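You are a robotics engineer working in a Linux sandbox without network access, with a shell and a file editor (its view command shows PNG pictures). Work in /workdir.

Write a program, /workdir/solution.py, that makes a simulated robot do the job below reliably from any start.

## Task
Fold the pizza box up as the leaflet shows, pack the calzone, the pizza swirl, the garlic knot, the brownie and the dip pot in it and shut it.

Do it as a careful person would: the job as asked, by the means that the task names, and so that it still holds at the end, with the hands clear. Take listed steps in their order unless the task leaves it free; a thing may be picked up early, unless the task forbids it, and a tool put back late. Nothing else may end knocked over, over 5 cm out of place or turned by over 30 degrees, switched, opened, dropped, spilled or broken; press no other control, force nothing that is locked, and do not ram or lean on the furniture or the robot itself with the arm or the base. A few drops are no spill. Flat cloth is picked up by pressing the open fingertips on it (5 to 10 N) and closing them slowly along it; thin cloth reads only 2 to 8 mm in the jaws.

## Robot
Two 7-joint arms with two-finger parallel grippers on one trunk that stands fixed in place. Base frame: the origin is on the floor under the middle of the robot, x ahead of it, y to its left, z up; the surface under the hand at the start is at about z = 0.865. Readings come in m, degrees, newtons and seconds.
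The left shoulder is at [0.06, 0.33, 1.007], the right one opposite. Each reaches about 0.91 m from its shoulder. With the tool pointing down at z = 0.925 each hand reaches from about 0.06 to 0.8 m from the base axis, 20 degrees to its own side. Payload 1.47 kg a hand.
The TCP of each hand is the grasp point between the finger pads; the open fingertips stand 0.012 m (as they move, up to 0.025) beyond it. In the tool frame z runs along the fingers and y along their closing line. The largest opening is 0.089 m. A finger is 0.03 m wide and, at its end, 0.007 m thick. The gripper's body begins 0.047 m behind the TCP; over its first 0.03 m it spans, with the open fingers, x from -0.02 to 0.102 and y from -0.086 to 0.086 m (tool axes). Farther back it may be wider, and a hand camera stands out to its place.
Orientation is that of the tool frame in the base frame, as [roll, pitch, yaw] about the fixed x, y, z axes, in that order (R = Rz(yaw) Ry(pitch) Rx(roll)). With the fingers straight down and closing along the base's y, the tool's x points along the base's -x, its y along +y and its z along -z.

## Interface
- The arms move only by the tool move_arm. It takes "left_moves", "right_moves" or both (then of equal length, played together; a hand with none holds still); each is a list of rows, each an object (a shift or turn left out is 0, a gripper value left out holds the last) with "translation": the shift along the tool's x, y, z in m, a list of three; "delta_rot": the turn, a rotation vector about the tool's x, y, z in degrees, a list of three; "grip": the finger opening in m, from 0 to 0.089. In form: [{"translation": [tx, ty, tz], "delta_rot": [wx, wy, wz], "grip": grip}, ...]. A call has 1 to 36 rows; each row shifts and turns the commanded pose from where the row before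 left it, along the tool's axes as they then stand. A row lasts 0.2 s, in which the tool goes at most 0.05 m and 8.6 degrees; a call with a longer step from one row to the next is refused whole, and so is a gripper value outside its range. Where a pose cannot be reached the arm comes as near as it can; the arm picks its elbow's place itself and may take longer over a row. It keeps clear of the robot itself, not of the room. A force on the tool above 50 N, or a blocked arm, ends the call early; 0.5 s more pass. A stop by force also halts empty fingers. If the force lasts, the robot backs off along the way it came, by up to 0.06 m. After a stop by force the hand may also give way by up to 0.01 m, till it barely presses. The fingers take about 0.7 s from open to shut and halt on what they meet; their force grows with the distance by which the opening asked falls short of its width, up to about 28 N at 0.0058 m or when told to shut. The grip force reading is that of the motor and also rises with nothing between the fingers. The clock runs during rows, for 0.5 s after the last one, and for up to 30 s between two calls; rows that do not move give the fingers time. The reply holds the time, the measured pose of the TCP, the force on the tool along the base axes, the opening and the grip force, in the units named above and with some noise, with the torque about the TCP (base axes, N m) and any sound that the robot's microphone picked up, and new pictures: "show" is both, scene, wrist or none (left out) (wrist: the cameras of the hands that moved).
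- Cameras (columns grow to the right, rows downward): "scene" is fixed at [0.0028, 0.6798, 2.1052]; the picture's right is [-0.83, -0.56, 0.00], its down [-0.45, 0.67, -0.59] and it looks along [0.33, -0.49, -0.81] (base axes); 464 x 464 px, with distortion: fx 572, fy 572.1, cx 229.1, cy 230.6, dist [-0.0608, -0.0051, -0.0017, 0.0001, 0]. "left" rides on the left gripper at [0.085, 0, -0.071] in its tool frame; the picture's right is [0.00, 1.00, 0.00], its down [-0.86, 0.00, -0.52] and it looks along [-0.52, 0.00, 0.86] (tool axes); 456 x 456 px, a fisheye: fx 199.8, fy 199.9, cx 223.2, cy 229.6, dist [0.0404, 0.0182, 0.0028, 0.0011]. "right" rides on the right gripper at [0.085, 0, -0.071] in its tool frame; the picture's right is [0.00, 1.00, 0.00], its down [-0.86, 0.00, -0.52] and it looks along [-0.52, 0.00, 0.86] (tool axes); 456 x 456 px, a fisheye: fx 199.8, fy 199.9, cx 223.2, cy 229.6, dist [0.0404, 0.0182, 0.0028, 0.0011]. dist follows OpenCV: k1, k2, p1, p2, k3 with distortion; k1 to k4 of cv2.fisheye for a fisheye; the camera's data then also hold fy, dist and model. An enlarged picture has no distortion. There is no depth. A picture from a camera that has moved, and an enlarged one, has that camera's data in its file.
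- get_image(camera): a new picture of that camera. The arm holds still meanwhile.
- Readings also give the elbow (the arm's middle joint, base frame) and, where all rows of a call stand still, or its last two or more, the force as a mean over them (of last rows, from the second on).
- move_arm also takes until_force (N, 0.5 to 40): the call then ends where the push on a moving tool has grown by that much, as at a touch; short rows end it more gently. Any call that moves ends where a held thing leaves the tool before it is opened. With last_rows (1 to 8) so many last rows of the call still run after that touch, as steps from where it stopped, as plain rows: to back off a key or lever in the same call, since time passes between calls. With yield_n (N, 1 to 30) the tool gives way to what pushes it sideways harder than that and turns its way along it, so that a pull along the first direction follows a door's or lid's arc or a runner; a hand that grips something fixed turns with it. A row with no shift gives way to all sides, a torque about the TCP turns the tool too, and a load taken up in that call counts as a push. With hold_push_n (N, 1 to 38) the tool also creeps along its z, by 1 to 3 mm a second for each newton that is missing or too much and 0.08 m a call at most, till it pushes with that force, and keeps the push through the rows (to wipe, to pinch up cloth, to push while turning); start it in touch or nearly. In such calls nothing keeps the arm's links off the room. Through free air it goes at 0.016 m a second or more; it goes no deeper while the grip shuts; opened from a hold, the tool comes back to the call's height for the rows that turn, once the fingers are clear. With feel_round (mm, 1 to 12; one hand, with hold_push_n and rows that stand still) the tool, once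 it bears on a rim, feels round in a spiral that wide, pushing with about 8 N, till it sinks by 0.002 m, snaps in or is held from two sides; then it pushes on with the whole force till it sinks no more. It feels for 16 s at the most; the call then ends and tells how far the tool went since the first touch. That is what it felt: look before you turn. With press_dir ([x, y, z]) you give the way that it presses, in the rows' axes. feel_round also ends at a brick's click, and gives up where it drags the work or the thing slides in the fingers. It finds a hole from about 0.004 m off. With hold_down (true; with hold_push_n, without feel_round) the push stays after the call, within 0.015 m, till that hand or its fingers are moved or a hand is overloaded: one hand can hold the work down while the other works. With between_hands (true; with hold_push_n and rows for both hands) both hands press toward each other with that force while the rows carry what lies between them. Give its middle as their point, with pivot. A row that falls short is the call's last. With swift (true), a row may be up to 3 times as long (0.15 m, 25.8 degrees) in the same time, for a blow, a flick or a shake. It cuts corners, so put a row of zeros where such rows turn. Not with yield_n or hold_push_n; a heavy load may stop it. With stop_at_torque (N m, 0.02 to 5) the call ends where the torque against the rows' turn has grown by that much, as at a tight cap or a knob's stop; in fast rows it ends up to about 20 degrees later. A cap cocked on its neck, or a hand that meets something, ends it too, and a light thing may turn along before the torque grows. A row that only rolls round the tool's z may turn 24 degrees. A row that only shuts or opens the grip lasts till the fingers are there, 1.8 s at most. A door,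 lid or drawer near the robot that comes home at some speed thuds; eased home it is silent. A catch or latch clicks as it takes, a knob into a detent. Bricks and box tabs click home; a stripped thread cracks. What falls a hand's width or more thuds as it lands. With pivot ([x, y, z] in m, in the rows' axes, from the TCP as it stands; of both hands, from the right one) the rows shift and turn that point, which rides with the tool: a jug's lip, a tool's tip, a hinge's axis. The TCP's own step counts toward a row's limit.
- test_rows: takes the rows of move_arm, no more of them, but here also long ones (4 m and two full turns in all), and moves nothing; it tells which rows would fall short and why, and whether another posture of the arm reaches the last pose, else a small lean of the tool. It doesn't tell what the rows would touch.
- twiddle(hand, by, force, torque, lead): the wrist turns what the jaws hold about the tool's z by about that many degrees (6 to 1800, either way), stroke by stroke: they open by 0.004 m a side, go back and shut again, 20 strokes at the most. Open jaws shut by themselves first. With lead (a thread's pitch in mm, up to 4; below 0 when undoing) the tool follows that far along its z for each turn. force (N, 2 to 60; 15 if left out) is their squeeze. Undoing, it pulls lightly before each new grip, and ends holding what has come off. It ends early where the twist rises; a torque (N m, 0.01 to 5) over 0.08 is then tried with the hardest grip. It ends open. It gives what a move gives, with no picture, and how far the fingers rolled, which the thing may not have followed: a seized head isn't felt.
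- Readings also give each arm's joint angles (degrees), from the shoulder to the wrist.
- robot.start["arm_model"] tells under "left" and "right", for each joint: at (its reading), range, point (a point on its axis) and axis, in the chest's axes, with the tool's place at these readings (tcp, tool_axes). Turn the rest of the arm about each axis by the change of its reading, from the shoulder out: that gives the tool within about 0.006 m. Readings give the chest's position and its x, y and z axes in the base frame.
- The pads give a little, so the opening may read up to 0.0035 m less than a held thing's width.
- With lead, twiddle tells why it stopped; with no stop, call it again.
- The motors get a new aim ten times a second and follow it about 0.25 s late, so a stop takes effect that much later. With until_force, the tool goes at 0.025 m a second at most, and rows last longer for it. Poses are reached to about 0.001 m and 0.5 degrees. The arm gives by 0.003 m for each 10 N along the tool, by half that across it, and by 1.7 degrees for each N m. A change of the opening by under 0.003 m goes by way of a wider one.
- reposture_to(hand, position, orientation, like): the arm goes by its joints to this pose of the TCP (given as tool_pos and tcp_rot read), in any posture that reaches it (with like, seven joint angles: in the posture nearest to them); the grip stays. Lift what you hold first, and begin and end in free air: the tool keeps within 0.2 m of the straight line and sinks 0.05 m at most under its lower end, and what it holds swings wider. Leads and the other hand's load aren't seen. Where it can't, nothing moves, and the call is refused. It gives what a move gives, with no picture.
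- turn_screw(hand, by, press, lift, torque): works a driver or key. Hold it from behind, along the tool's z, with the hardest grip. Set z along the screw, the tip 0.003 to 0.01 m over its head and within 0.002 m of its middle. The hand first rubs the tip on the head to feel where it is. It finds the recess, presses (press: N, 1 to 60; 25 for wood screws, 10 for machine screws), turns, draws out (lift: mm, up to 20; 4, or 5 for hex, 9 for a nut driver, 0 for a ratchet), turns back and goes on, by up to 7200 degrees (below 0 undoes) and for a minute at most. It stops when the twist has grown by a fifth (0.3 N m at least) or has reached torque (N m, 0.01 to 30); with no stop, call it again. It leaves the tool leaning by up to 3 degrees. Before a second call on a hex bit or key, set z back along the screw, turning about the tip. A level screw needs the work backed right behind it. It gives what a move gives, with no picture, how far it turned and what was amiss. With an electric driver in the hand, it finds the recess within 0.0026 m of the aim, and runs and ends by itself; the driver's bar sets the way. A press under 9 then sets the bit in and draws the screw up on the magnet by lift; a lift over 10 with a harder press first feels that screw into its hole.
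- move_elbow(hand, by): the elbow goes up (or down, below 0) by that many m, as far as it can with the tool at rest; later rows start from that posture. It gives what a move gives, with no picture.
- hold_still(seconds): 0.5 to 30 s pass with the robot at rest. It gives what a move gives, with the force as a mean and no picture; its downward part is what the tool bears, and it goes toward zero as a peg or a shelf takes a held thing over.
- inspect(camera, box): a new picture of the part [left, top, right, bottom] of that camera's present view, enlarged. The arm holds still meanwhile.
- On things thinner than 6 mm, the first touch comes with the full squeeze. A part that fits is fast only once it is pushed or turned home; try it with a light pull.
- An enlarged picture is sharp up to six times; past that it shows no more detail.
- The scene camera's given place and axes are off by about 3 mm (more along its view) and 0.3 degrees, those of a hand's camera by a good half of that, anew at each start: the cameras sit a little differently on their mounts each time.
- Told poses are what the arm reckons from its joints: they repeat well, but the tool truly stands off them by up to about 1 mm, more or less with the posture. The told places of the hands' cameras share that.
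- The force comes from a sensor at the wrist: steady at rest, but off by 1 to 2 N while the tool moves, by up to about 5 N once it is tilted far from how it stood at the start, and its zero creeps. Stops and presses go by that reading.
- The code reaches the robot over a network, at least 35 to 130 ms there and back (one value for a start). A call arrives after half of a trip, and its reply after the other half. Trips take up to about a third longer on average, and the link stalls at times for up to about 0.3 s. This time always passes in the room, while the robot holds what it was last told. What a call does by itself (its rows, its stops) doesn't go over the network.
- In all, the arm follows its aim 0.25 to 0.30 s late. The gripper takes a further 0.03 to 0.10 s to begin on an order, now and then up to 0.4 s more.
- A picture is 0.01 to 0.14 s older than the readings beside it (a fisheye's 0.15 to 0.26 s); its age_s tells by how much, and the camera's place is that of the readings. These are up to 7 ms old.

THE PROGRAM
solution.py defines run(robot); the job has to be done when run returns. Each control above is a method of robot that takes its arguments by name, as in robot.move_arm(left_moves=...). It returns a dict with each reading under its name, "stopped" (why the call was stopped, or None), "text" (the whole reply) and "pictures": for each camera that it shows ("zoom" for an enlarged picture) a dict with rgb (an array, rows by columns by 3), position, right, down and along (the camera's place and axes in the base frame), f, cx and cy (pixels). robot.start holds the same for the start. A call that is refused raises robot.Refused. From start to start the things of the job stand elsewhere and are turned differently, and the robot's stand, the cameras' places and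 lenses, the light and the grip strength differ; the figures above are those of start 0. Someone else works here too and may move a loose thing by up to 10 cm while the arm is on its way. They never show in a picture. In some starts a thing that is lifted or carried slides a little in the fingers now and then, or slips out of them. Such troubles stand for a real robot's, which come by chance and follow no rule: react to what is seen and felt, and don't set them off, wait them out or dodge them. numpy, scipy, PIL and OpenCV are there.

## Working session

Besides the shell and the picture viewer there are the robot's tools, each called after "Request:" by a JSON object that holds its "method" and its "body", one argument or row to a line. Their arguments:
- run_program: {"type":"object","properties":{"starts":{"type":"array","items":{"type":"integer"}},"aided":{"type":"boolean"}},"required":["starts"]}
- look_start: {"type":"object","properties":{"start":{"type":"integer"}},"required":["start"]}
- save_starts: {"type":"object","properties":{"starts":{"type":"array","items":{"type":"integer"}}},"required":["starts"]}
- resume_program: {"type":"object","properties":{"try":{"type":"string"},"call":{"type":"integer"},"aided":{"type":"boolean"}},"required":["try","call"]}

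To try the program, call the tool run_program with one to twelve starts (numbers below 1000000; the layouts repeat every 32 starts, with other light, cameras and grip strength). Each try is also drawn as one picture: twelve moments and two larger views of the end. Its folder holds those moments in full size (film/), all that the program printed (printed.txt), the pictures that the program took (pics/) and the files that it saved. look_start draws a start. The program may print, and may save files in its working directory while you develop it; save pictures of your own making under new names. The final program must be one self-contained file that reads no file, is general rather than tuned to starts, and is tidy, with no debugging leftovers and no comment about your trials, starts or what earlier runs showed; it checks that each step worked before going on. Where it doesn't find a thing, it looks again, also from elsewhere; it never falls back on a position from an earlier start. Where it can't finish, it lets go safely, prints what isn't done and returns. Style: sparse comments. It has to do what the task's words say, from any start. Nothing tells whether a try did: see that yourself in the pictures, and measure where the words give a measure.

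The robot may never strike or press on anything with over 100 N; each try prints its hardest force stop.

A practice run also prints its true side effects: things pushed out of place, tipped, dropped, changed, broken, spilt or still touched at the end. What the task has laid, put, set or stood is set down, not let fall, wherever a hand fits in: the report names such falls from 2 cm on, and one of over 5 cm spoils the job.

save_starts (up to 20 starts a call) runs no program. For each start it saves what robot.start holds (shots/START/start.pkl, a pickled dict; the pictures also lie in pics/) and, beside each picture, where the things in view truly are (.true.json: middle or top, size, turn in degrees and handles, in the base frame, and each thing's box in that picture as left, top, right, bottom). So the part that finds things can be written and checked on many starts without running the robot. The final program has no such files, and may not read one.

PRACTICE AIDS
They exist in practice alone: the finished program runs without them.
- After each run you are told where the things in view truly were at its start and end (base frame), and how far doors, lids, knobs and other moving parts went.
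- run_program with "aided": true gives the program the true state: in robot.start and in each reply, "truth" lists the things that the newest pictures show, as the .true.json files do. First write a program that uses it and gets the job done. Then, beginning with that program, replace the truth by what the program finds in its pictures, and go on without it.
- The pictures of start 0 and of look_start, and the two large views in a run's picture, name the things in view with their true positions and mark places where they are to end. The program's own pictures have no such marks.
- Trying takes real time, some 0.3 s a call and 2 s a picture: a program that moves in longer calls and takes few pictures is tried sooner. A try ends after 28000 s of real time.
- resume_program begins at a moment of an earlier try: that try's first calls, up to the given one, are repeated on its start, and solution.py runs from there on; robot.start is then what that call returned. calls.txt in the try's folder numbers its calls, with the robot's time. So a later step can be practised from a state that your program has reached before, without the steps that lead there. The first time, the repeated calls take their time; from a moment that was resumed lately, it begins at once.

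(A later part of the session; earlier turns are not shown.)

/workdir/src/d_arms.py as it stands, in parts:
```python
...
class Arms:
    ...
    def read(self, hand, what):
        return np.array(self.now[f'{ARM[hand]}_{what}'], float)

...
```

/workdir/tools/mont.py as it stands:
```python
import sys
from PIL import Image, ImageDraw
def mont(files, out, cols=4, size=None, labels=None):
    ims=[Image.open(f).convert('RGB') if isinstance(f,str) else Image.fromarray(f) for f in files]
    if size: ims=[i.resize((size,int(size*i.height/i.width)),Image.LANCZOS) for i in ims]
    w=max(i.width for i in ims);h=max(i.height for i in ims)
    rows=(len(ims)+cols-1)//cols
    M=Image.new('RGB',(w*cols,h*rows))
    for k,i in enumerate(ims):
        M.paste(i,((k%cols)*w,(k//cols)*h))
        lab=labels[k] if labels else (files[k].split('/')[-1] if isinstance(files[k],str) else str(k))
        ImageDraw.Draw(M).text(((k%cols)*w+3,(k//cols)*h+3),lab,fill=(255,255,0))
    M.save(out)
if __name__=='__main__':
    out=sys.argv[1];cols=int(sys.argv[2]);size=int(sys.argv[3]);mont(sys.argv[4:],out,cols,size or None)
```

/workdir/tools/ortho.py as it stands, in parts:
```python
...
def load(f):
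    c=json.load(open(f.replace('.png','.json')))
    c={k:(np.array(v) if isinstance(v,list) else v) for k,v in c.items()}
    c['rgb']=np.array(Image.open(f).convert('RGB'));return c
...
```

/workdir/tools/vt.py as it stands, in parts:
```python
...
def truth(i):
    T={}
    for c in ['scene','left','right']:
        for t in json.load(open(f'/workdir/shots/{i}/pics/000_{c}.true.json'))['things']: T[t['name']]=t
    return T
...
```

```bash
cd /workdir && cat src/e_job.py dev/hook.py mk log
```

```text
# ---------------------------------------------------------------- the job

def sided(hand, lean_x=0, lean_out=0):
    """Jaws closing along X, the camera on the hand's own side."""
    return 270 * hand, lean_x, lean_out * hand


def lid_point(angle, along, above, y):
    """A point of the lid while it stands in line with the back wall."""
    return 91.6 + along * cos(angle) - above * sin(angle), y, 1.5 + along * sin(angle) + above * cos(angle)


class Job:
    def __init__(self, robot):
        self.robot, self.arms = robot, Arms(robot)
        self.angles, self.views = {}, []
        self.white, self.mounts = {}, {hand: np.zeros(6) for hand in ARM}

    # Looking

    def view(self, hand, picture=None):
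        arms = self.arms
        picture = picture or self.robot.get_image(camera=ARM[hand])['pictures'][ARM[hand]]
        view = View(picture, [(*arms.tool(h), arms.gap(h)) for h in ARM], self.white.get(hand))
        view.mount(self.mounts[hand], arms.tool(hand)[1])
        self.white[hand] = view.white
        return view

    def stand_back(self, x=20, height=165):
        arms = self.arms
        arms.move({hand: arms.over(hand, At((x, 115 * hand, height), sided(hand, 0, 4)), height) for hand in ARM})

    def look(self, *hinges, x=20, height=165):
        """Find the box anew with both hand cameras, and the angles of the hinges (name, least, most)."""
        arms = self.arms
        for more, span in ((0, 14), (0, 130), (60, 200)):
            if span != 130:
                self.stand_back(x, height + more)
                self.views = [self.view(hand) for hand in ARM]
            pose, match = fit_pose(self.views, self.angles, arms.frame, span, span / 4)
            for name, low, high in hinges:
                self.angles[name] = fit_hinge(self.views, self.angles, pose, name, low, high)[0]
            pose, match = fit_pose(self.views, self.angles, pose, 3, 1)
            if match > .42:
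                arms.frame = pose
                return match
        raise Failed('the box is not to be seen')

    def survey(self):
        arms = self.arms
        self.views = [self.view(hand, self.robot.start['pictures'][ARM[hand]]) for hand in ARM]
        arms.frame = fit_pose(self.views[1:], {}, vec(480, -180, 0), 200, 45)[0]
        shots = []
        for _ in range(4):
            earlier = [(hand, view, arms.tool(hand)[1], fit_pose([view], {}, arms.frame)[0])
                       for hand, view in zip(ARM, self.views)]
            before = arms.frame
            self.look()
            shots = earlier + [(hand, view, arms.tool(hand)[1], fit_pose([view], {}, arms.frame)[0])
                               for hand, view in zip(ARM, self.views)]
            if np.abs(arms.frame - before).max() < 9:
                break
            arms.move({hand: [At((0, 125 * hand, 180), (180 * hand, 0, 4 * hand))] for hand in ARM})
            self.views = [self.view(hand) for hand in ARM]
        arms.frame, self.mounts = calibrate(shots)
        lane = find_lane([view for _, view, _, _ in shots], arms.frame)
        if lane is None:
            raise Failed("the table's edge is not to be seen")
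        self.front_edge, self.right_edge, self.lane_end = lane

    # Folding

    def hold_and_reach(self, worker, start, hold_x, force, bias=0):
        """The other hand pins the card down at hold_x while the worker goes to its start."""
        arms, holder = self.arms, -worker
        pin = [At((hold_x, 28 * holder, z), sided(holder, 0, 18), floor=6, rows=rows) for z, rows in ((24, 1), (0, 3))]
        arms.move({holder: arms.over(holder, pin[0], 100) + pin[1:], worker: arms.over(worker, start, 100)})
        arms.press(holder, force, (0, bias * worker))

    def crease(self, hand, x, hinge, width, top, dip, hold_x):
        """Catch a flat panel by its edge, turn it over past upright, and let it spring back."""
        arms = self.arms

        def at(out, z, rows=1):
            return At((x, hand * (hinge + out), z), sided(hand, -6), 0, NARROW_SIDE, rows)

        def face(angle):
            r = width - 7
            return r * cos(angle) + 1.5 * sin(angle), 1.5 + r * sin(angle) - 1.5 * cos(angle)

        self.hold_and_reach(hand, at(width + 7, 20), hold_x, 28, .15)
        arms.go(hand, at(width + 7, 6, 3))
        touched = arms.go(hand, at(width + 7, -4), until_force=3, step=2)
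        z, r = arms.tip(hand, NARROW_SIDE)[2] if touched else 0, width - 9.5
        arms.go(hand, at(r, z, 8), *[at(r * cos(a), z + r * sin(a), 2) for a in range(6, 61, 6)])
        z = arms.tip(hand, NARROW_SIDE)[2] - 2.5
        out, down = face(top)
        arms.go(hand, at(15, z, 3), at(6, z + 1, 2), *[at(*face(a), 2) for a in [*range(100, top, 10), top]],
                at(out + .2 * dip, down - dip, 4))
        arms.wait(8)
        arms.go(hand, *[at(*face(a), 2) for a in range(top, 60, -10)], at(24, 70))

    def raise_side(self, hand):
        name, ears = f'{ARM[hand]} side', [f'{ARM[hand]} {end} ear' for end in ('front', 'back')]
        self.crease(hand, -10, 86.5, 48, 150, 17, -10)
        self.angles.update({name: 92, **{ear: -37 for ear in ears}})
        self.look((name, 0, 120), *[(ear, -60, 20) for ear in ears])
        return self.angles[name] > 80

    def slide(self, target):
        """Carry the box over the table by its right side wall."""
        arms, start = self.arms, self.arms.frame.copy()

        def at(z, gap, rows=3):
            return At((0, -86.5, z), (-180, -8, 0), gap, rows=rows, rigid=True)

        arms.move({RIGHT: arms.over(RIGHT, at(70, 36), 120), LEFT: [At((-30, 230, 200), sided(LEFT, 0, 10))]})
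        arms.go(RIGHT, at(26, 36), at(26, 0, 4))
        if arms.gap(RIGHT) > 1.2:
            way = []
            for share in np.linspace(0, 1, 13):
                arms.frame = start + (target - start) * (share ** 1.5, share ** .7, share ** .7)
                way.append(at(27, 0, 2).resolve(RIGHT, arms.frame))
            arms.go(RIGHT, *way, at(26, 0, 2))
        arms.go(RIGHT, at(26, 36, 4), at(80, 36))
        self.look()
        return np.abs(arms.frame - target).max() < 8

    def fold_ear(self, hand, end, hold):
        arms, name = self.arms, f"{ARM[hand]} {'back' if end > 0 else 'front'} ear"

        def at(out, inward, lean=20, z=15, rows=2):
            return At((end * (88.2 + out), hand * (86.5 - inward), z), sided(hand, -6, lean), rows=rows, floor=6)

        if hold:
            self.hold_and_reach(hand, at(48, -64), 0, 15)
        else:
            arms.go(hand, *arms.over(hand, at(48, -64), 70))
        arms.go(hand, at(48, -40), at(51, -20), at(51, 0), at(45, 16), at(34, 27), at(18, 35), at(0, 42, 5),
                at(-18, 44, 5, 11), at(-27, 31, 5, 11, 3))
        arms.wait(4 if end > 0 else 1.5)
        arms.go(hand, at(-20, 45, 5), at(25, 45, 5, rows=3), at(25, 45, 5, 70))
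        self.angles[name] = 88
        return name

    def fold_ears(self, hand):
        ears = [self.fold_ear(hand, 1, True), self.fold_ear(hand, -1, False)]
        self.look((f'{ARM[hand]} side', 70, 110), *[(ear, -50, 130) for ear in ears])
        return all(self.angles[ear] > 70 for ear in ears)

    def square_sides(self):
        arms = self.arms

        def at(hand, y, z, rows=1):
            return At((-40, hand * y, z), sided(hand, -6), 0, NARROW_SIDE, rows)

        arms.move({hand: arms.over(hand, at(hand, 108, 36), 80) for hand in ARM})
        arms.move({hand: [at(hand, 86.5, 36, 8), at(hand, 86.5, 36), at(hand, 104, 36, 6), at(hand, 104, 80)] for hand in ARM})
        sides = [f'{side} side' for side in ARM.values()]
        self.look(*[(side, 70, 110) for side in sides], *[(f'{side} front ear', 60, 120) for side in ARM.values()])
        return all(self.angles[side] > 86 for side in sides)

    def roll_front(self):
        arms, hand = self.arms, LEFT

        def back(x, z, rows):
            return At((x, 0, z), sided(hand, -10), 0, (0, 13.3 * hand, -20), rows)

        def tip(x, z, rows=2):
            return At((x, 0, z), sided(hand, 0, 8), 0, (0, 6.5 * hand, 0), rows)

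        def jaw(x, z, gap, lean=0):
            return At((x, 0, z), sided(hand, lean, 5), gap, (0, hand * gap / 2, 0), 3)

        self.hold_and_reach(hand, back(-208, 30, 1), 60, 22)
        arms.go(hand, back(-202, 1.5, 3), back(-187, 1.5, 6),
                *[back(-91.6 - 95.5 * cos(a), 1.5 + 95.5 * sin(a), 2) for a in (4, 8, 12, 16, 22, 28, 34, 40, 46, 54, 62, 70)])
        arms.go(hand, tip(-110, 80), tip(-94, 84, 3),
                *[tip(-88 + 37 * sin(a) - 3 * cos(a), 51 + 36 * cos(a)) for a in range(15, 91, 15)])
        arms.each(hand, jaw(-54, 51, 0, 8), jaw(-54, 51, 20, 8), jaw(-54, 51, 46, 8), jaw(-54, 43, 46, 8),
                  jaw(-54, 33, 44, 6), jaw(-57, 23, 40, 3), jaw(-63, 16, 33), jaw(-66, 12, 29), jaw(-70, 12, 24),
                  jaw(-74, 13, 20), jaw(-79, 14, 15), jaw(-84, 15, 10), jaw(-88, 15, 0))
        arms.go(hand, At((-88, 0, 15), sided(hand, 0, 5), 30, rows=6), At((-88, 0, 70), sided(hand, 0, 5), 30, rows=3),
                At((-86, 0, 70), sided(hand), rows=4), At((-86, 0, 58), sided(hand), rows=3))
        arms.go(hand, At((-86, 0, 40), sided(hand)), until_force=15)
        arms.go(hand, At((-86, 0, 70), sided(hand), rows=3))
        self.angles.update(front=89, rim=84, inner=95)
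        self.look(('front', 0, 100), ('rim', 0, 100), ('inner', 0, 100))
        return self.angles['front'] > 84

    def fold_wing(self, hand):
        name = f'{ARM[hand]} wing'
        self.crease(hand, 215, 82.2, 40, 155, 0, 200)
        self.angles[name] = 88
        self.look((name, 0, 120), x=110)
        return self.angles[name] > 80

    def raise_lid(self):
        """The right hand lifts the lid by its wing; the left one then turns the flap in."""
        arms = self.arms

        def wing(angle, gap=0, above=20, rows=2):
            return At(lid_point(angle, 130, above, -82.2), (-180, 6 - angle, 0), gap, rows=rows, rigid=True)

        def flap(angle, y=52, gap=0, rows=2):
            point = lid_point(88, 220.4, 0, y) + 30 * vec(cos(88 + angle), 0, sin(88 + angle))
            return At(point, (272 - angle, 0, 85), gap, rows=rows, rigid=True)

        self.hold_and_reach(RIGHT, wing(0, 30, 60), 10, 20)
        arms.go(RIGHT, wing(0, 30, rows=3), wing(0, rows=4))
        arms.go(RIGHT, *[wing(a) for a in (5, *range(10, 81, 10), 88)])
        arms.go(LEFT, *arms.over(LEFT, flap(0, 130, 50), 200))
        arms.go(LEFT, flap(0, 52, 50, 4), flap(0, rows=5))
        arms.go(LEFT, *[flap(a) for a in (*range(10, 71, 10), 76, 82, 88)])
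        arms.wait(6)
        arms.go(LEFT, *[flap(a) for a in (80, 70, 60, 52)], flap(52, 52, 30, 3), flap(52, 130, 30, 3))
        arms.go(RIGHT, *[wing(a) for a in (80, 70, 60, 50, 42)], wing(42, 30, rows=4), wing(42, 30, 70, 3))
        self.angles.update(back=30, lid=0, flap=50)
        self.look(('back', 0, 70), ('lid', -20, 30), ('flap', 0, 100), height=200)
        return self.angles['flap'] > 35

    def folding_place(self):
        """Square to the table, the front panels out over its edge, the left side clear of other things."""
        x = np.clip(420, self.front_edge + 40, self.front_edge + 160)
        return vec(x, min(max(-165, self.right_edge + 170), self.lane_end - 180), 0)

    def steps(self):
        return [
            ('raise the right side', lambda: self.raise_side(RIGHT)),
            ('slide the box to the edge', lambda: self.slide(self.folding_place())),
            ('raise the left side', lambda: self.raise_side(LEFT)),
            ('turn the left ears in', lambda: self.fold_ears(LEFT)),
            ('turn the right ears in', lambda: self.fold_ears(RIGHT)),
            ('square the sides', self.square_sides),
            ('roll the front wall over', self.roll_front),
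            ('crease the right wing', lambda: self.fold_wing(RIGHT)),
            ('crease the left wing', lambda: self.fold_wing(LEFT)),
            ('raise the lid and turn its flap in', self.raise_lid),
        ]


# ---- dev only
import pickle
np.set_printoptions(precision=1, suppress=True, linewidth=200)
SHORT={'left side':'Ls','right side':'Rs','left front ear':'LF','right front ear':'RF','left back ear':'LB','right back ear':'RB','front':'fw','rim':'wt','inner':'iw','back':'bw','lid':'lid','left wing':'Lw','right wing':'Rw','flap':'fl'}
LONG={'front':'front wall','rim':'wall top','inner':'inner wall','back':'back wall','left wing':'left lid wing','right wing':'right lid wing','flap':'lid flap'}
MODEL={'left': {'at': [64.8, -42.75, -35.4, 123.09, -23.25, 93.62, -144.33], 'point': [[0.06, 0.33, 0.0], [0.06, 0.33, 0.0], [-0.0247, 0.51, 0.2152], [0.0162, 0.4945, 0.2442], [0.308, 0.3224, 0.3368], [0.308, 0.3224, 0.3368], [0.3697, 0.2781, 0.2397]], 'axis': [[0.0, 0.0, -1.0], [0.9048, 0.4258, 0.0], [0.289, -0.6142, -0.7343], [0.5564, 0.732, -0.3932], [-0.8105, 0.5824, -0.0627], [0.5835, 0.8121, 0.0008], [-0.0001, -0.0009, 1.0]], 'tcp': [0.3697, 0.2783, 0.0899]}, 'right': {'at': [36.71, -7.2, 3.68, 98.06, 0.45, 89.27, -139.69], 'point': [[0.06, -0.33, 0.0], [0.06, -0.33, 0.0], [0.0306, -0.352, 0.2907], [0.0702, -0.3182, 0.2973], [0.3317, -0.0952, 0.3695], [0.3317, -0.0952, 0.3695], [0.3894, -0.0461, 0.2723]], 'axis': [[0.0, 0.0, 1.0], [-0.5978, 0.8016, 0.0], [-0.1005, -0.0749, 0.9921], [-0.6476, 0.7619, -0.008], [0.762, 0.6474, -0.0152], [-0.6475, 0.762, -0.0002], [-0.0017, -0.0018, -1.0]], 'tcp': [0.3892, -0.0464, 0.1225]}}
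def I(v): return '('+','.join(str(int(round(x))) for x in v)+')'
def links(r,h):
    m=MODEL[h]; R,t=np.eye(3),np.zeros(3); P=[];ax=[]
    for at,q,p,a in zip(m['at'],r[h+'_joint angles'],m['point'],m['axis']):
        p=np.array(p); P.append(R@p+t); ax.append(R@a); Q=rot(a,q-at); t=R@(p-Q@p)+t; R=R@Q
    tcp=R@np.array(m['tcp'])+t
    pts=np.array([P[1],P[2],P[3],P[4]+ax[4]*.30,P[4],P[6]+ax[6]*.097,tcp+ax[6]*.07])*1000+vec(0,0,1007)
    return np.concatenate([np.linspace(a,b,12) for a,b in zip(pts,pts[1:])])
def extra(r):
    return ' | '.join(l for l in r['text'].split('\n') if l and not l.startswith(('left_','right_','chest','time_s','left joints allow','right joints allow','hardest press','stops so far')))
class Spy:
    "wraps the robot: logs each call with the truth"
    def __init__(s,robot):
        s.r=robot; s.start=robot.start; s.Refused=robot.Refused; s.T={}; s.fresh=set(); s.n=0; s.job=None; s.note(robot.start); s.dump=[]
    def note(s,r):
        if r.get('truth'): s.T.update({t['name']:t for t in r['truth']}); s.fresh={t['name'] for t in r['truth']}
    def angles(s,fresh=False):
        k={n:'pizza box '+LONG.get(n,n) for n in SHORT}
        return {n:s.T[v].get('now',0) for n,v in k.items() if v in (s.fresh if fresh else s.T)}
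    def pose(s):
        if 'pizza box' not in s.T: return None
        t=s.T['pizza box']; return vec(t['centre'][0]*1000,t['centre'][1]*1000,(t['yaw']+180)%180-90)
    def state(s):
        o=[f'{SHORT[n]}{a:.0f}' for n,a in s.angles(True).items() if abs(a)>.9]
        if 'pizza box' in s.fresh:
            t=s.T['pizza box']; o.append('box'+I(s.pose()-s.job.arms.frame)+(f"t{t['tilt']}" if t['tilt'] else ''))
        return ' '.join(o)
    def __getattr__(s,name):
        def call(**kw):
            r=getattr(s.r,name)(**kw); s.n+=1; s.note(r)
            if name in('move_arm','move_elbow','reposture_to','hold_still'):
                a=s.job.arms; a.now=r; o=''
                for h in ARM:
                    if ARM[h]+'_moves' in kw or name!='move_arm':
                        F=a.read(h,'force')@rot(Z,a.frame[2]); at=attitude_of(a.tool(h)[1],h)
                        o+=f" {ARM[h][0].upper()}{I(a.tip(h))}a{I(at)}F{I(F)}g{a.gap(h):.0f}"
                A,B=links(r,'left'),links(r,'right'); d=np.linalg.norm(A[:,None]-B,axis=2); i,j=np.unravel_index(d.argmin(),d.shape)
                w=B[:,1].min()-getattr(s.job,'right_edge',-999)+170
                odd=extra(r).replace('; the commanded pose is now the measured one','')
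                if 'as much as was asked' in odd: odd='touch '+odd.split('stopped in')[0]
                print(f"#{s.n} t{r['time_s']:.0f}{o} {s.state()}"+(f' d{d.min():.0f}({i//12}{j//12})' if d.min()<150 else '')+(f' wall{w:.0f}' if w<110 else '')+(' !! '+odd[:250] if odd else ''))
            return r
        return call
_look=Job.look
def look(self,*a,**k):
    spy=self.robot; before=(self.arms.frame.copy(),dict(self.angles))
    try: m=_look(self,*a,**k)
    finally:
        pickle.dump(dict(pics=[v.cam for v in self.views],hands=[v.hands for v in self.views],white=self.white,mounts=self.mounts,before=before,hinges=a,frame=self.arms.frame,angles=self.angles,tpose=spy.pose(),tangles=spy.angles(),T=spy.T),open(f'look{spy.n:03d}.pkl','wb'))
    T=spy.angles(); tp=spy.pose()
    print(f'LOOK {spy.n} {self.arms.frame} m{m:.2f} err',None if tp is None else self.arms.frame-tp,' '.join(f"{SHORT[n]}{self.angles[n]:.0f}/{T.get(n,np.nan):.0f}" for n,*_ in a))
    return m
Job.look=look
def save(job): print('STATE',job.robot.n,repr({k:(v.round(2).tolist() if isinstance(v,np.ndarray) else {a:np.round(b,3).tolist() for a,b in v.items()} if isinstance(v,dict) else float(v)) for k,v in dict(frame=job.arms.frame,angles=job.angles,white=job.white,mounts=job.mounts,front_edge=job.front_edge,right_edge=job.right_edge,lane_end=job.lane_end).items()}))
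def devrun(*a,**k):
    try: return devrun0(*a,**k)
    except Exception as e:
        import traceback; print('EXC',traceback.format_exc()[-900:])
def devrun0(robot,first=0,last=99,state=None,tries=2):
    spy=Spy(robot); job=spy.job=Job(spy)
    if state:
        job.arms.frame=vec(*state.pop('frame')); job.angles=state.pop('angles')
        for k,v in state.items(): setattr(job,k,{a:np.array(b) for a,b in v.items()} if isinstance(v,dict) else v)
    else:
        job.survey(); print('survey',job.arms.frame,spy.pose(),{k:v.round(2).tolist() for k,v in job.mounts.items()},job.front_edge,job.right_edge,job.lane_end)
    for i,(name,step) in enumerate(job.steps()):
        if not first<=i<=last: continue
        save(job)
        for t in range(tries):
            print('==',i,name)
            if step(): break
            print('   CHECK FAILED')
        else: return job
    save(job)
    return job
#!/bin/bash
# ./mk 'devrun(robot,...)'  -> dev solution ; ./mk final -> final solution
cd /workdir
if [ "$1" = final ]; then cat src/[a-z]_*.py > solution.py; else
cat src/[a-y]_*.py dev/hook.py > solution.py
if [ -f "$1" ]; then cat "$1" >> solution.py; else printf 'def run(robot):\n    %s\n' "$1" >> solution.py; fi; fi
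python3 -m py_compile solution.py
#!/bin/bash
# ./log run [grep pattern] [width]
d=$(ls -d /workdir/runs/${1}* | head -1); echo $d; grep -v '^STATE' $d/printed.txt | grep -E "${2:-.}" | cut -c1-${3:-230}
```

```bash
cd /workdir && cat tools/dry.py && cat dev/e3.py && ls runs | tail -8 && ./log 039 . 200 | tail -40
```

```text
"kinematic dry run: reach and clearances"
import sys,glob,pickle,numpy as np
for f in sorted(glob.glob('/workdir/src/[a-y]_*.py')): exec(compile(open(f).read(),f,'exec'))
np.set_printoptions(precision=0,suppress=True,linewidth=200)
def skeleton(h,tcp,R):
    S=shoulder(h); z=R[:,2]; F=tcp-247*z; f=unit(F-S)
    for _ in range(4):
        W=F-76*unit(f-(f@z)*z); d=min(np.linalg.norm(W-S),648); a=unit(W-S); up=unit(Z-(Z@a)*a)
        ca=np.clip((297.7**2+d*d-351.2**2)/(2*297.7*d),-1,1); al=np.degrees(np.arccos(ca))
        E=S+297.7*(cos(al)*a+sin(al)*up); P2=S+293*(cos(al+10.2)*a+sin(al+10.2)*up)
        w=W-E; be=np.degrees(np.arctan2(w@up,w@a))-12.7; f=cos(be)*a+sin(be)*up
    pts=np.array([S,P2,E,W-300*f,W,F,tcp-70*z])
    return np.concatenate([np.linspace(p,q,12) for p,q in zip(pts,pts[1:])]),np.linalg.norm(W-S),np.degrees(np.arccos(f@z))
def shell(gap):
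    o=[]
    for lo,hi in hand_boxes(gap):
        lo=np.maximum(lo,(-999,-999,-150)); o.append(np.stack(np.meshgrid(*[np.linspace(a,b,4) for a,b in zip(lo,hi)]),-1).reshape(-1,3))
    return np.concatenate(o)
class Fake:
    Refused=ValueError
    def __init__(s,start):
        s.start=start; s.t=0; s.rec=[]; s.n=0
        s.p={h:[vec(*start[ARM[h]+'_tool_pos'])*1000,Rotation.from_euler('xyz',start[ARM[h]+'_tcp_rot'],degrees=True).as_matrix(),88.] for h in ARM}
    def reply(s,stopped=None):
        r=dict(stopped=stopped,text='heard: click' if stopped else '',time_s=s.t)
        for h,(p,R,g) in s.p.items():
            r.update({ARM[h]+'_tool_pos':p/1000,ARM[h]+'_tcp_rot':Rotation.from_matrix(R).as_euler('xyz',degrees=True),ARM[h]+'_finger_gap':max(g,3)/1000,ARM[h]+'_force':[0,0,0],ARM[h]+'_finger_force':3.})
        return r
    def hold_still(s,seconds): s.t+=seconds; return s.reply()
    def move_arm(s,until_force=None,**k):
        M={h:k[ARM[h]+'_moves'] for h in ARM if ARM[h]+'_moves' in k}; s.n+=1; s.t+=.65
        for i in range(len(list(M.values())[0])):
            for h,m in M.items():
                p,R,g=s.p[h]; t=vec(*m[i].get('translation',(0,0,0)))*1000; w=vec(*m[i].get('delta_rot',(0,0,0)))
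                assert np.linalg.norm(t)<=50 and (np.linalg.norm(w)<=8.6 or (np.linalg.norm(w[:2])<1e-6 and abs(w[2])<=24)),(t,w)
                s.p[h]=[p+R@t,R@Rotation.from_rotvec(np.radians(w)).as_matrix(),m[i].get('grip',g/1000)*1000]
            s.t+=.2; s.rec.append((s.n,{h:list(v) for h,v in s.p.items()}))
        return s.reply('force' if until_force else None)
def judge(rec,job):
    best={}
    def low(k,v,info):
        if k not in best or v<best[k][0]: best[k]=(v,info)
    for n,P in rec[::2]:
        K={h:skeleton(h,*P[h][:2]) for h in ARM}; where=lambda h:to_local(job.arms.frame,P[h][0])
        info=(n,where(LEFT),where(RIGHT))
        d=np.linalg.norm(K[1][0][:,None]-K[-1][0],axis=2); low('arm',d.min(),(*info,divmod(d.argmin(),72)[0]//12,d.argmin()%72//12))
        H={h:shell(P[h][2])@P[h][1].T+P[h][0] for h in ARM}
        for h in ARM:
            q=(H[h]-P[-h][0])@P[-h][1]; B=hand_boxes(P[-h][2])
            low('hand',np.linalg.norm(np.maximum(np.maximum(B[:,None,0]-q,q-B[:,None,1]),0),axis=2).min(),info)
            low('handarm',np.linalg.norm(H[h][:,None]-K[-h][0][:60],axis=2).min()-48,info)
            low('near',K[h][1],info); low('far',-K[h][1],(h,*info)); low('j6',K[h][2],(h,*info))
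            low('lean',-np.degrees(np.arccos(-P[h][1][2,2])),(h,*info))
            low('leaflet',job.front_edge+590-H[h][:,0].max(),info)
            low('low',H[h][:192,2].min()-TABLE,info)
            y=attitude_of(P[h][1],h)[0]; low('yaw',min(y+30,320-y) if h==LEFT else min(10-y,y+330),(h,*info))
        low('wall',min(K[-1][0][12:,1].min()-55,H[-1][:,1].min())-job.right_edge+170,info)
    return best
LIM=dict(arm=118,hand=8,handarm=15,near=235,far=-636,j6=12,leaflet=10,wall=25,low=30,yaw=8)
def dry(i,only=None,verbose=False):
    tp,f,r,l=pickle.load(open('/workdir/dev/layouts.pkl','rb'))[i]
    fake=Fake(pickle.load(open(f'/workdir/shots/{i}/start.pkl','rb'))); job=Job(fake)
    job.arms.frame=tp.copy(); job.front_edge,job.right_edge,job.lane_end=f,r,l
    def look(*h,x=20,height=165,**k): job.stand_back(x,height)
    job.look=look
    if hasattr(sys.modules[__name__],'patch'): patch(job,i)
    out=[]
    for k,(name,step) in enumerate([('survey',job.look)]+job.steps()):
        fake.rec=[]; t=fake.t; step()
        if only and k-1 not in only or not fake.rec: continue
        b=judge(fake.rec,job); bad={q:v for q,v in b.items() if q in LIM and v[0]<LIM[q]}
        if verbose: print(i,k-1,name,f't{fake.t-t:.0f}',' '.join(f'{q}{abs(v[0]):.0f}' for q,v in b.items()))
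        if verbose:
            for q,v in bad.items(): print('      ',q,round(v[0]),*v[1])
        out+=[f'{k-1}:{q}{abs(v[0]):.0f}' for q,v in bad.items()]
    print(i,job.arms.frame,f't{fake.t:.0f} n{fake.n}',*out)
if __name__=='__main__':
    only=eval(sys.argv[2]) if len(sys.argv)>2 else None
    L=eval(sys.argv[1])
    for i in L: dry(i,only,len(L)<3)
def run(robot):
    b=Bot(robot,(A(417,-167,865),rot(Z,4)))
    wall=lambda z,g,n=1: b.at((-88.2,45+(z-30)*.7,z),att(270,0,35),g,n=n)
    R=att(-180,0,-10); y=-20
    top=lambda t,d,n=2: b.at((91.6-d*cos(t)+1.5*sin(t),y,50.2+d*sin(t)+1.5*cos(t)),R,0,(-15.2,0,0),n)
    b.go(R_,*[top(t,140,1) for t in range(55,125,10)],log='back')
    E=lambda x,z,n=3,lx=-25: b.at((x,0,z),att(0,lx,0),70,(-15.2,0,0),n)
    b.go(L,wall(30,30,3),wall(65,30,3),b.at((-150,90,80),att(270,0,25),0),b.at((-150,40,80),att(0,-15,15),70),E(-110,35),E(-93.5,35),log='ready')
    b.go(R_,*[top(t,140,1) for t in range(115,85,-10)],top(85,110),top(70,105),log='70')
    b.go(R_,top(60,100),top(50,95),top(42,90),top(36,85),top(30,80),log='down')
    b.go(R_,top(25,65,3),top(20,50,3),log='slide'); b.snap(P=(-40,0,70),size=250)
    b.go(L,E(-125,40),E(-125,80,3,-10),log='raise')
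    for x,z in((-108,80),(-104,78),(-97,71),(-88,63),(-76,55)): b.go(L,E(x,z,3,-10),log=x)
    b.go(R_,top(24,70,3),top(18,80,3),log='out')
    for t in(12,6,0): b.go(R_,top(t,80,3),log=t)
    b.go(L,E(-110,60),E(-130,120),log='L off')
    b.go(R_,top(-1.5,80,3),log='press'); b.r.hold_still(seconds=8)
    b.go(R_,top(10,80,6),top(40,95,3),log='R off'); b.r.hold_still(seconds=10); b.snap(size=260); b.snap(L,size=260)
032_start0
033_start0
034_start0
035_start0
036_start0
037_start0
038_start3
039_start3
#46 t139 L(20,115,166)a(269,0,5)F(0,0,-1)g0 R(20,-115,166)a(-271,0,-4)F(0,0,0)g0 Ls86 Rs90 LF87 RF-38 LB89 RB-38 box(0,-1,1)
LOOK 48 [ 416.9 -206.6   -0.4] m0.70 err [-1.1  0.4 -0.4] Ls86/86 LB88/89 LF88/87
== 4 turn the right ears in
#49 t143 L(0,28,12)a(270,0,18)F(1,0,0)g0 R(137,-151,15)a(-270,-6,-20)F(0,0,0)g0 Ls86 Rs90 LF87 LB89 RB-38 box(1,0,0)
#50 t145 L(-1,29,7)a(270,-1,19)F(1,-2,12)g0 Ls86 Rs90 LF87 LB89 RB-38 box(1,0,0)
#51 t149 R(61,-55,11)a(-270,-6,-5)F(0,0,0)g0 Ls86 Rs83 LF87 LB89 RB155 box(0,1,-1) d132(54)
#52 t154 L(-1,30,7)a(270,-1,19)F(1,-2,14)g0 R(61,-55,11)a(-270,-6,-5)F(0,1,0)g0 Ls86 Rs83 LF87 LB89 RB155 box(0,1,-1) d132(54)
#53 t156 R(113,-42,70)a(-270,-6,-5)F(0,0,0)g0 Ls86 Rs82 LF87 LB89 RB90 box(0,1,-1)
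#54 t159 R(-135,-151,16)a(-270,-6,-20)F(0,0,0)g0 Ls86 Rs82 LF87 RF-38 LB89 RB90 box(0,1,-1)
#55 t164 R(-61,-55,12)a(-270,-6,-5)F(0,1,0)g0 Ls86 Rs86 LF87 RF155 LB89 box(0,1,-1) d121(52)
#56 t166 L(-1,30,7)a(270,-1,19)F(1,-2,15)g0 R(-61,-55,12)a(-270,-6,-5)F(0,1,0)g0 Ls86 Rs86 LF87 RF155 LB89 box(0,1,-1) d121(52)
#57 t168 R(-113,-41,71)a(-271,-6,-5)F(-1,0,0)g0 Ls86 Rs86 LF87 RF87 LB89 box(0,1,-1) d134(53)
#58 t169 L(-3,33,19)a(270,0,18)F(1,-1,0)g0 Ls86 Rs86 LF87 RF87 LB89 box(0,2,-1) d131(53)
#59 t172 L(20,115,165)a(269,0,4)F(0,0,0)g0 R(20,-115,165)a(-271,0,-4)F(0,0,0)g0 Ls86 Rs86 LF87 RF87 LB89 RB90 box(0,2,-1)
LOOK 61 [ 416.  -205.3   -0.7] m0.71 err [-1.  -0.3  0.3] Rs85/86 RB89/90 RF88/87
== 5 square the sides
#62 t175 L(-40,123,36)a(269,-6,0)F(1,-1,0)g0 R(-41,-122,37)a(-271,-6,0)F(0,0,0)g0 Ls86 Rs86 LF87 RF87 LB89 RB90 box(1,0,0)
#63 t179 L(-40,120,80)a(269,-6,0)F(0,0,-1)g0 R(-40,-118,80)a(-271,-6,0)F(0,0,0)g0 Ls92 Rs92 LF87 RF87 LB89 RB90 box(0,0,0)
#64 t180 L(20,115,166)a(269,0,4)F(0,-1,0)g0 R(21,-114,165)a(-270,0,-4)F(-1,0,0)g0 Ls92 Rs92 LF87 RF87 LB89 RB90 box(0,0,0)
LOOK 66 [ 416.4 -204.9   -0.9] m0.71 err [0.4 0.1 0.1] Ls92/92 Rs90/92 LF88/87 RF89/87
== 6 roll the front wall over
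#67 t184 L(60,28,11)a(269,0,18)F(1,-1,0)g0 R(-218,-1,9)a(-271,-10,0)F(-1,0,0)g0 Ls92 Rs92 LF87 LB89 RB90 box(0,0,0) d84(32)
#68 t186 L(59,29,7)a(269,-1,19)F(2,-2,16)g0 Ls92 Rs92 LF87 LB89 RB90 box(0,0,0) d80(32)
#69 t188 R(-211,-1,-19)a(-271,-10,0)F(0,0,0)g0 Ls92 Rs92 RF87 LB89 RB90 box(0,0,0) wall57 !! the right forearm leant on something, up to 31 N | stopped in row 5 (right hand): the arm was blocked (fore
EXC un0(*a,**k)
                ~~~~~~~^^^^^^^^
  File "solution.py", line 843, in devrun0
    if step(): break
       ~~~~^^
  File "solution.py", line 701, in roll_front
    arms.go(hand, back(-202, 1.5, 3), back(-187, 1.5, 6),
    ~~~~~~~^^^^^^^^^^^^^^^^^^^^^^^^^^^^^^^^^^^^^^^^^^^^^^
            *[back(-91.6 - 95.5 * cos(a), 1.5 + 95.5 * sin(a), 2) for a in (4, 8, 12, 16, 22, 28, 34, 40, 46, 54, 62, 70)])
            ^^^^^^^^^^^^^^^^^^^^^^^^^^^^^^^^^^^^^^^^^^^^^^^^^^^^^^^^^^^^^^^^^^^^^^^^^^^^^^^^^^^^^^^^^^^^^^^^^^^^^^^^^^^^^^^
  File "solution.py", line 491, in go
    return self.move({hand: way}, **options)
           ~~~~~~~~~^^^^^^^^^^^^^^^^^^^^^^^^
  File "solution.py", line 487, in move
    raise Failed(stopped or 'a pose was out of reach')
<run_path>.Failed: stopped in row 5 (right hand): the arm was blocked (forearm on something outside); the commanded pose is now the measured one
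```

```bash
cd /workdir && cat tools/vt.py && nproc && free -g && ls shots/0 shots/0/pics && cat shots/0/pics/*scene*.true.json | head -c 3000
```

```text
import sys,pickle,time,json,glob
sys.path.insert(0,'/workdir/tools')
from mont import mont
import numpy as np
np.set_printoptions(precision=2,suppress=True,linewidth=200)
for f in sorted(glob.glob('/workdir/src/[a-c]_*.py')): exec(compile(open(f).read(),f,'exec'))
def hands_of(r):
    return [(vec(*r[a+'_tool_pos'])*1000,Rotation.from_euler('xyz',r[a+'_tcp_rot'],degrees=True).as_matrix(),r[a+'_finger_gap']*1000) for a in ('left','right')]
def truth(i):
    T={}
    for c in ['scene','left','right']:
        for t in json.load(open(f'/workdir/shots/{i}/pics/000_{c}.true.json'))['things']: T[t['name']]=t
    return T
def tpose(b): return vec(b['centre'][0]*1000,b['centre'][1]*1000,(b['yaw']+180)%180-90)
def draw(view,angles,pose,k=2,col=(255,0,0),im=None):
    if im is None: im=cv2.resize(view.rgb.astype(np.uint8),None,fx=k,fy=k,interpolation=cv2.INTER_CUBIC)
    p,_=visible_edges(angles,to_local(pose,view.eye)); p=to_world(pose,p); ok=view.sees(p[:,2])
    for q,o in zip(view.project(p),ok):
        for u in q[::2]: cv2.circle(im,tuple(int(round(x)) for x in (u+.5)*k-.5),1,col if o else (0,0,255),-1)
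    return im
2
               total        used        free      shared  buff/cache   available
Mem:               3           0           3           0           0           3
Swap:              0           0           0
shots/0:
pics
start.pkl

shots/0/pics:
000_left.json
000_left.png
000_left.true.json
000_right.json
000_right.png
000_right.true.json
000_scene.json
000_scene.png
000_scene.true.json
{"time_s": 0.0, "things": [{"name": "pizza box", "centre": [0.454, -0.167, 0.866], "size": [0.173, 0.183, 0.003], "yaw": -86.0, "tilt": 0, "foot_top_z": [0.865, 0.868], "box": [222, 179, 310, 249]}, {"name": "calzone", "centre": [0.4, 0.377, 0.888], "size": [0.07, 0.041, 0.022], "yaw": 11.0, "tilt": 0, "foot_top_z": [0.877, 0.899], "box": [141, 367, 172, 390]}, {"name": "pizza box inside", "top": [0.456, -0.167, 0.868], "size": [0.146, 0.146], "yaw": -86.0}, {"name": "pizza swirl", "centre": [0.459, 0.229, 0.886], "size": [0.048, 0.048, 0.019], "yaw": -79.0, "tilt": 0, "foot_top_z": [0.877, 0.896], "box": [170, 311, 187, 322]}, {"name": "garlic knot", "centre": [0.377, 0.221, 0.888], "size": [0.043, 0.043, 0.022], "yaw": -79.0, "tilt": 0, "foot_top_z": [0.877, 0.898], "box": [196, 319, 215, 333]}, {"name": "brownie", "centre": [0.368, 0.299, 0.887], "size": [0.042, 0.042, 0.02], "yaw": -79.0, "tilt": 0, "foot_top_z": [0.877, 0.897], "box": [178, 353, 197, 369]}, {"name": "dip pot", "centre": [0.45, 0.308, 0.888], "size": [0.047, 0.047, 0.022], "yaw": -79.0, "tilt": 0, "foot_top_z": [0.877, 0.899], "box": [149, 329, 168, 350]}, {"name": "serving board", "centre": [0.408, 0.303, 0.871], "size": [0.24, 0.16, 0.012], "yaw": -83.0, "tilt": 0, "foot_top_z": [0.865, 0.877], "box": [118, 307, 229, 413]}, {"name": "pizza box left side", "centre": [0.446, -0.056, 0.866], "moves": "turns",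 "axis": [1.0, 0.07, 0.0], "pivot": [0.448, -0.08, 0.866], "now": 0.0, "shut_open": [90.0, 0.0], "box": [213, 221, 280, 262]}, {"name": "pizza box left front ear", "centre": [0.329, -0.065, 0.866], "handles": [[0.307, -0.076, 0.866]], "moves": "turns", "axis": [-0.07, 1.0, 0.0], "pivot": [0.358, -0.062, 0.866], "now": -0.0, "shut_open": [90.0, 0.0], "box": [273, 249, 300, 268]}, {"name": "pizza box front wall", "centre": [0.339, -0.175, 0.866], "moves": "turns", "axis": [-0.07, 1.0, 0.0], "pivot": [0.363, -0.173, 0.866], "now": -0.0, "shut_open": [90.0, 0.0], "box": [281, 204, 326, 257]}, {"name": "pizza box wall top", "centre": [0.311, -0.177, 0.866], "moves": "turns", "axis": [-0.07, 1.0, 0.0], "pivot": [0.315, -0.177, 0.866], "now": -0.0, "shut_open": [90.0, 0.0], "box": [299, 211, 327, 257]}, {"name": "pizza box inner wall", "centre": [0.285, -0.179, 0.866], "handles": [[0.269, -0.18, 0.866]], "moves": "turns", "axis": [-0.07, 1.0, 0.0], "pivot": [0.308, -0.177, 0.866], "now": -0.0, "shut_open": [90.0, 0.0], "box": [301, 212, 342, 263]}, {"name": "pizza box left back ear", "centre": [0.561, -0.048, 0.866], "handles": [[0.583, -0.057, 0.866]], "moves": "turns", "axis": [0.07, -1.0, 0.0], "pivot": [0.534, -0.05, 0.866], "now": 0.0, "shut_open": [90.0, 0.0], "box": [201, 213, 222, 232]}, {"name": "pizza box back wall", "centre": [0.57, -0.159, 0.866], "moves": "turns", "axis": [0.07, -1.0, 0.0], "pivot": [0.546, -0.16, 0.866], "now": -0.0, "shut_open": [90.0, 0.0], "box": [206, 172, 251, 221]}, {"name": "slice of bread", "centre": [0.645, 0.24, 0.893], "size": [0.111, 0.1
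```

View /workdir/start0/pics/000_scene.png

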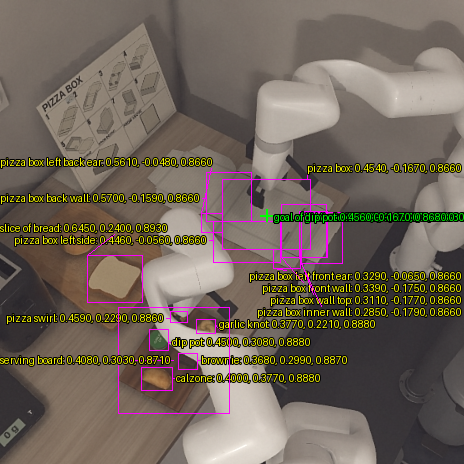

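```bash
cd /workdir && cat > /tmp/l.py <<'E'
exec(open('/workdir/tools/vt.py').read())
L=pickle.load(open('/workdir/dev/layouts.pkl','rb'))
np.set_printoptions(precision=0,suppress=True)
for i in range(32):
    T=truth(i); tp,f,r,l=L[i]
    b=T['serving board']
    oth=[ (n,np.round(np.array(t['centre'][:2])*1000)) for n,t in T.items() if not n.startswith('pizza') and n not in('calzone','garlic knot','brownie','dip pot','serving board') and 'centre' in t]
    print(i,tp,int(f),int(r),int(l),'SB',np.array(b['centre'][:2])*1000,b['yaw'],'calz',np.array(T['calzone']['centre'][:2])*1000,T['calzone']['yaw'],'sw',np.array(T['pizza swirl']['centre'][:2])*1000, oth if i<3 else '')
E
python3 /tmp/l.py
```

```text
0 [ 454. -167.    4.] 292 -345 101 SB [408. 303.] -83.0 calz [400. 377.] 11.0 sw [459. 229.] [('slice of bread', array([645., 240.]))]Traceback (most recent call last):
  File "/tmp/l.py", line 6, in <module>
    b=T['serving board']
      ~^^^^^^^^^^^^^^^^^
KeyError: 'serving board'
```

```bash
cd /workdir && cat > /tmp/l.py <<'E'
exec(open('/workdir/tools/vt.py').read())
L=pickle.load(open('/workdir/dev/layouts.pkl','rb'))
np.set_printoptions(precision=0,suppress=True)
def I(v): return '('+','.join(str(int(round(x))) for x in v)+')'
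for i in range(32):
    T=truth(i); tp,f,r,l=L[i]
    c=lambda n:I([*(np.array(T[n]['centre'][:2])*1000),T[n]['yaw']]) if n in T else '-'
    print(i,I(tp),int(f),int(r),int(l),'SB',c('serving board'),'cz',c('calzone'),'sw',c('pizza swirl'),'kn',c('garlic knot'),'br',c('brownie'),'dp',c('dip pot'))
E
python3 /tmp/l.py
```

```text
0 (454,-167,4) 292 -345 101 SB (408,303,-83) cz (400,377,11) sw (459,229,-79) kn (377,221,-79) br (368,299,-79) dp (450,308,-79)
1 (497,-105,9) 337 -349 73 SB - cz (481,266,0) sw (511,109,-90) kn (429,117,-90) br (435,195,-90) dp (517,189,-90)
2 (478,-191,13) 242 -449 -43 SB (364,81,-81) cz (353,154,13) sw (418,8,-77) kn (337,-3,-77) br (324,74,-77) dp (405,87,-77)
3 (465,-267,8) 291 -449 -33 SB (422,89,-100) cz (435,161,-6) sw (450,3,-96) kn (370,19,-96) br (383,96,-96) dp (464,82,-96)
4 (513,-164,-17) 337 -452 -10 SB (487,171,92) cz (489,97,-174) sw (442,250,96) kn (524,250,96) br (527,172,96) dp (445,170,96)
5 (434,-132,13) 242 -298 72 SB (344,193,-89) cz (344,267,5) sw (387,114,-85) kn (305,115,-85) br (304,193,-85) dp (386,194,-85)
6 (528,-212,7) 290 -452 -26 SB (404,93,93) cz (407,19,-173) sw (358,171,97) kn (440,173,97) br (444,95,97) dp (362,91,97)
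7 (400,-161,31) 242 -353 93 SB (390,223,-92) cz (393,297,2) sw (428,141,-88) kn (347,146,-88) br (350,224,-88) dp (432,221,-88)
8 (460,-71,1) 244 -347 77 SB (358,214,73) cz (336,144,167) sw (342,303,77) kn (420,277,77) br (397,202,77) dp (318,227,77)
9 (507,-70,8) 289 -304 140 SB - cz (394,334,3) sw (434,180,-87) kn (352,182,-87) br (353,260,-87) dp (435,260,-87)
10 (481,-191,-9) 239 -399 13 SB (377,144,104) cz (394,72,-162) sw (318,212,108) kn (398,230,108) br (416,154,108) dp (337,134,108)
11 (474,-239,24) 290 -445 -65 SB (403,53,-92) cz (406,126,2) sw (442,-29,-88) kn (360,-24,-88) br (363,54,-88) dp (445,51,-88)
12 (551,-320,15) 387 -500 -138 SB (519,-2,-75) cz (500,70,19) sw (580,-68,-71) kn (501,-88,-71) br (480,-12,-71) dp (560,9,-71)
13 (508,-215,15) 338 -403 -13 SB (472,110,-85) cz (466,183,9) sw (521,34,-81) kn (439,29,-81) br (432,106,-81) dp (514,113,-81)
14 (527,-240,29) 339 -392 12 SB (467,128,-95) cz (473,202,-1) sw (502,45,-91) kn (420,54,-91) br (427,131,-91) dp (509,125,-91)
15 (443,-168,-12) 291 -452 -24 SB (426,102,-98) cz (436,175,-4) sw (457,17,-94) kn (376,30,-94) br (386,108,-94) dp (468,97,-94)
16 (509,-239,-24) 291 -449 -67 SB (426,67,-102) cz (442,139,-8) sw (450,-20,-98) kn (370,-1,-98) br (387,76,-98) dp (467,58,-98)
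17 (473,-182,12) 339 -350 30 SB (485,153,-99) cz (496,226,-5) sw (515,68,-95) kn (434,82,-95) br (445,159,-95) dp (527,147,-95)
18 (428,-230,5) 242 -398 46 SB (363,200,113) cz (391,132,-153) sw (293,257,117) kn (369,287,117) br (400,216,117) dp (324,184,117)
19 (476,-103,-6) 338 -349 45 SB - cz (463,236,2) sw (498,81,-88) kn (416,86,-88) br (419,164,-88) dp (501,161,-88)
20 (366,-210,-9) 242 -500 -60 SB (388,63,88) cz (386,-10,-178) sw (349,144,92) kn (430,140,92) br (428,62,92) dp (346,64,92)
21 (558,-221,-6) 338 -493 -53 SB (479,203,-99) cz (492,276,-5) sw (508,117,-95) kn (427,132,-95) br (440,209,-95) dp (521,196,-95)
22 (443,-174,6) 239 -398 -22 SB (364,96,-90) cz (365,169,4) sw (406,15,-86) kn (324,18,-86) br (324,96,-86) dp (406,95,-86)
23 (561,-266,-15) 385 -548 -100 SB (518,118,-72) cz (495,188,22) sw (583,55,-68) kn (505,31,-68) br (480,105,-68) dp (558,131,-68)
24 (509,-150,23) 291 -350 70 SB (438,195,-95) cz (445,269,-1) sw (473,112,-91) kn (391,121,-91) br (398,199,-91) dp (480,191,-91)
25 (523,-114,17) 293 -348 34 SB (411,157,-91) cz (413,231,3) sw (451,76,-87) kn (369,80,-87) br (371,158,-87) dp (453,156,-87)
26 (467,-222,-8) 243 -446 -2 SB (372,126,-77) cz (355,198,17) sw (431,58,-73) kn (351,41,-73) br (333,117,-73) dp (413,136,-73)
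27 (480,-286,23) 338 -496 -94 SB (486,29,86) cz (481,-45,-180) sw (450,112,90) kn (532,104,90) br (526,26,90) dp (445,32,90)
28 (569,-313,29) 339 -495 -109 SB (462,11,-93) cz (465,85,1) sw (500,-70,-89) kn (418,-65,-89) br (422,13,-89) dp (504,9,-89)
29 (496,-224,-24) 336 -396 24 SB (465,146,-99) cz (477,218,-5) sw (494,60,-95) kn (413,75,-95) br (425,152,-95) dp (506,139,-95)
30 (592,-263,-20) 432 -503 -57 SB (565,156,-110) cz (591,225,-16) sw (577,66,-106) kn (500,97,-106) br (528,170,-106) dp (605,141,-106)
31 (530,-27,8) 290 -299 145 SB (427,336,-101) cz (441,408,-7) sw (453,250,-97) kn (373,267,-97) br (388,344,-97) dp (468,328,-97)
```

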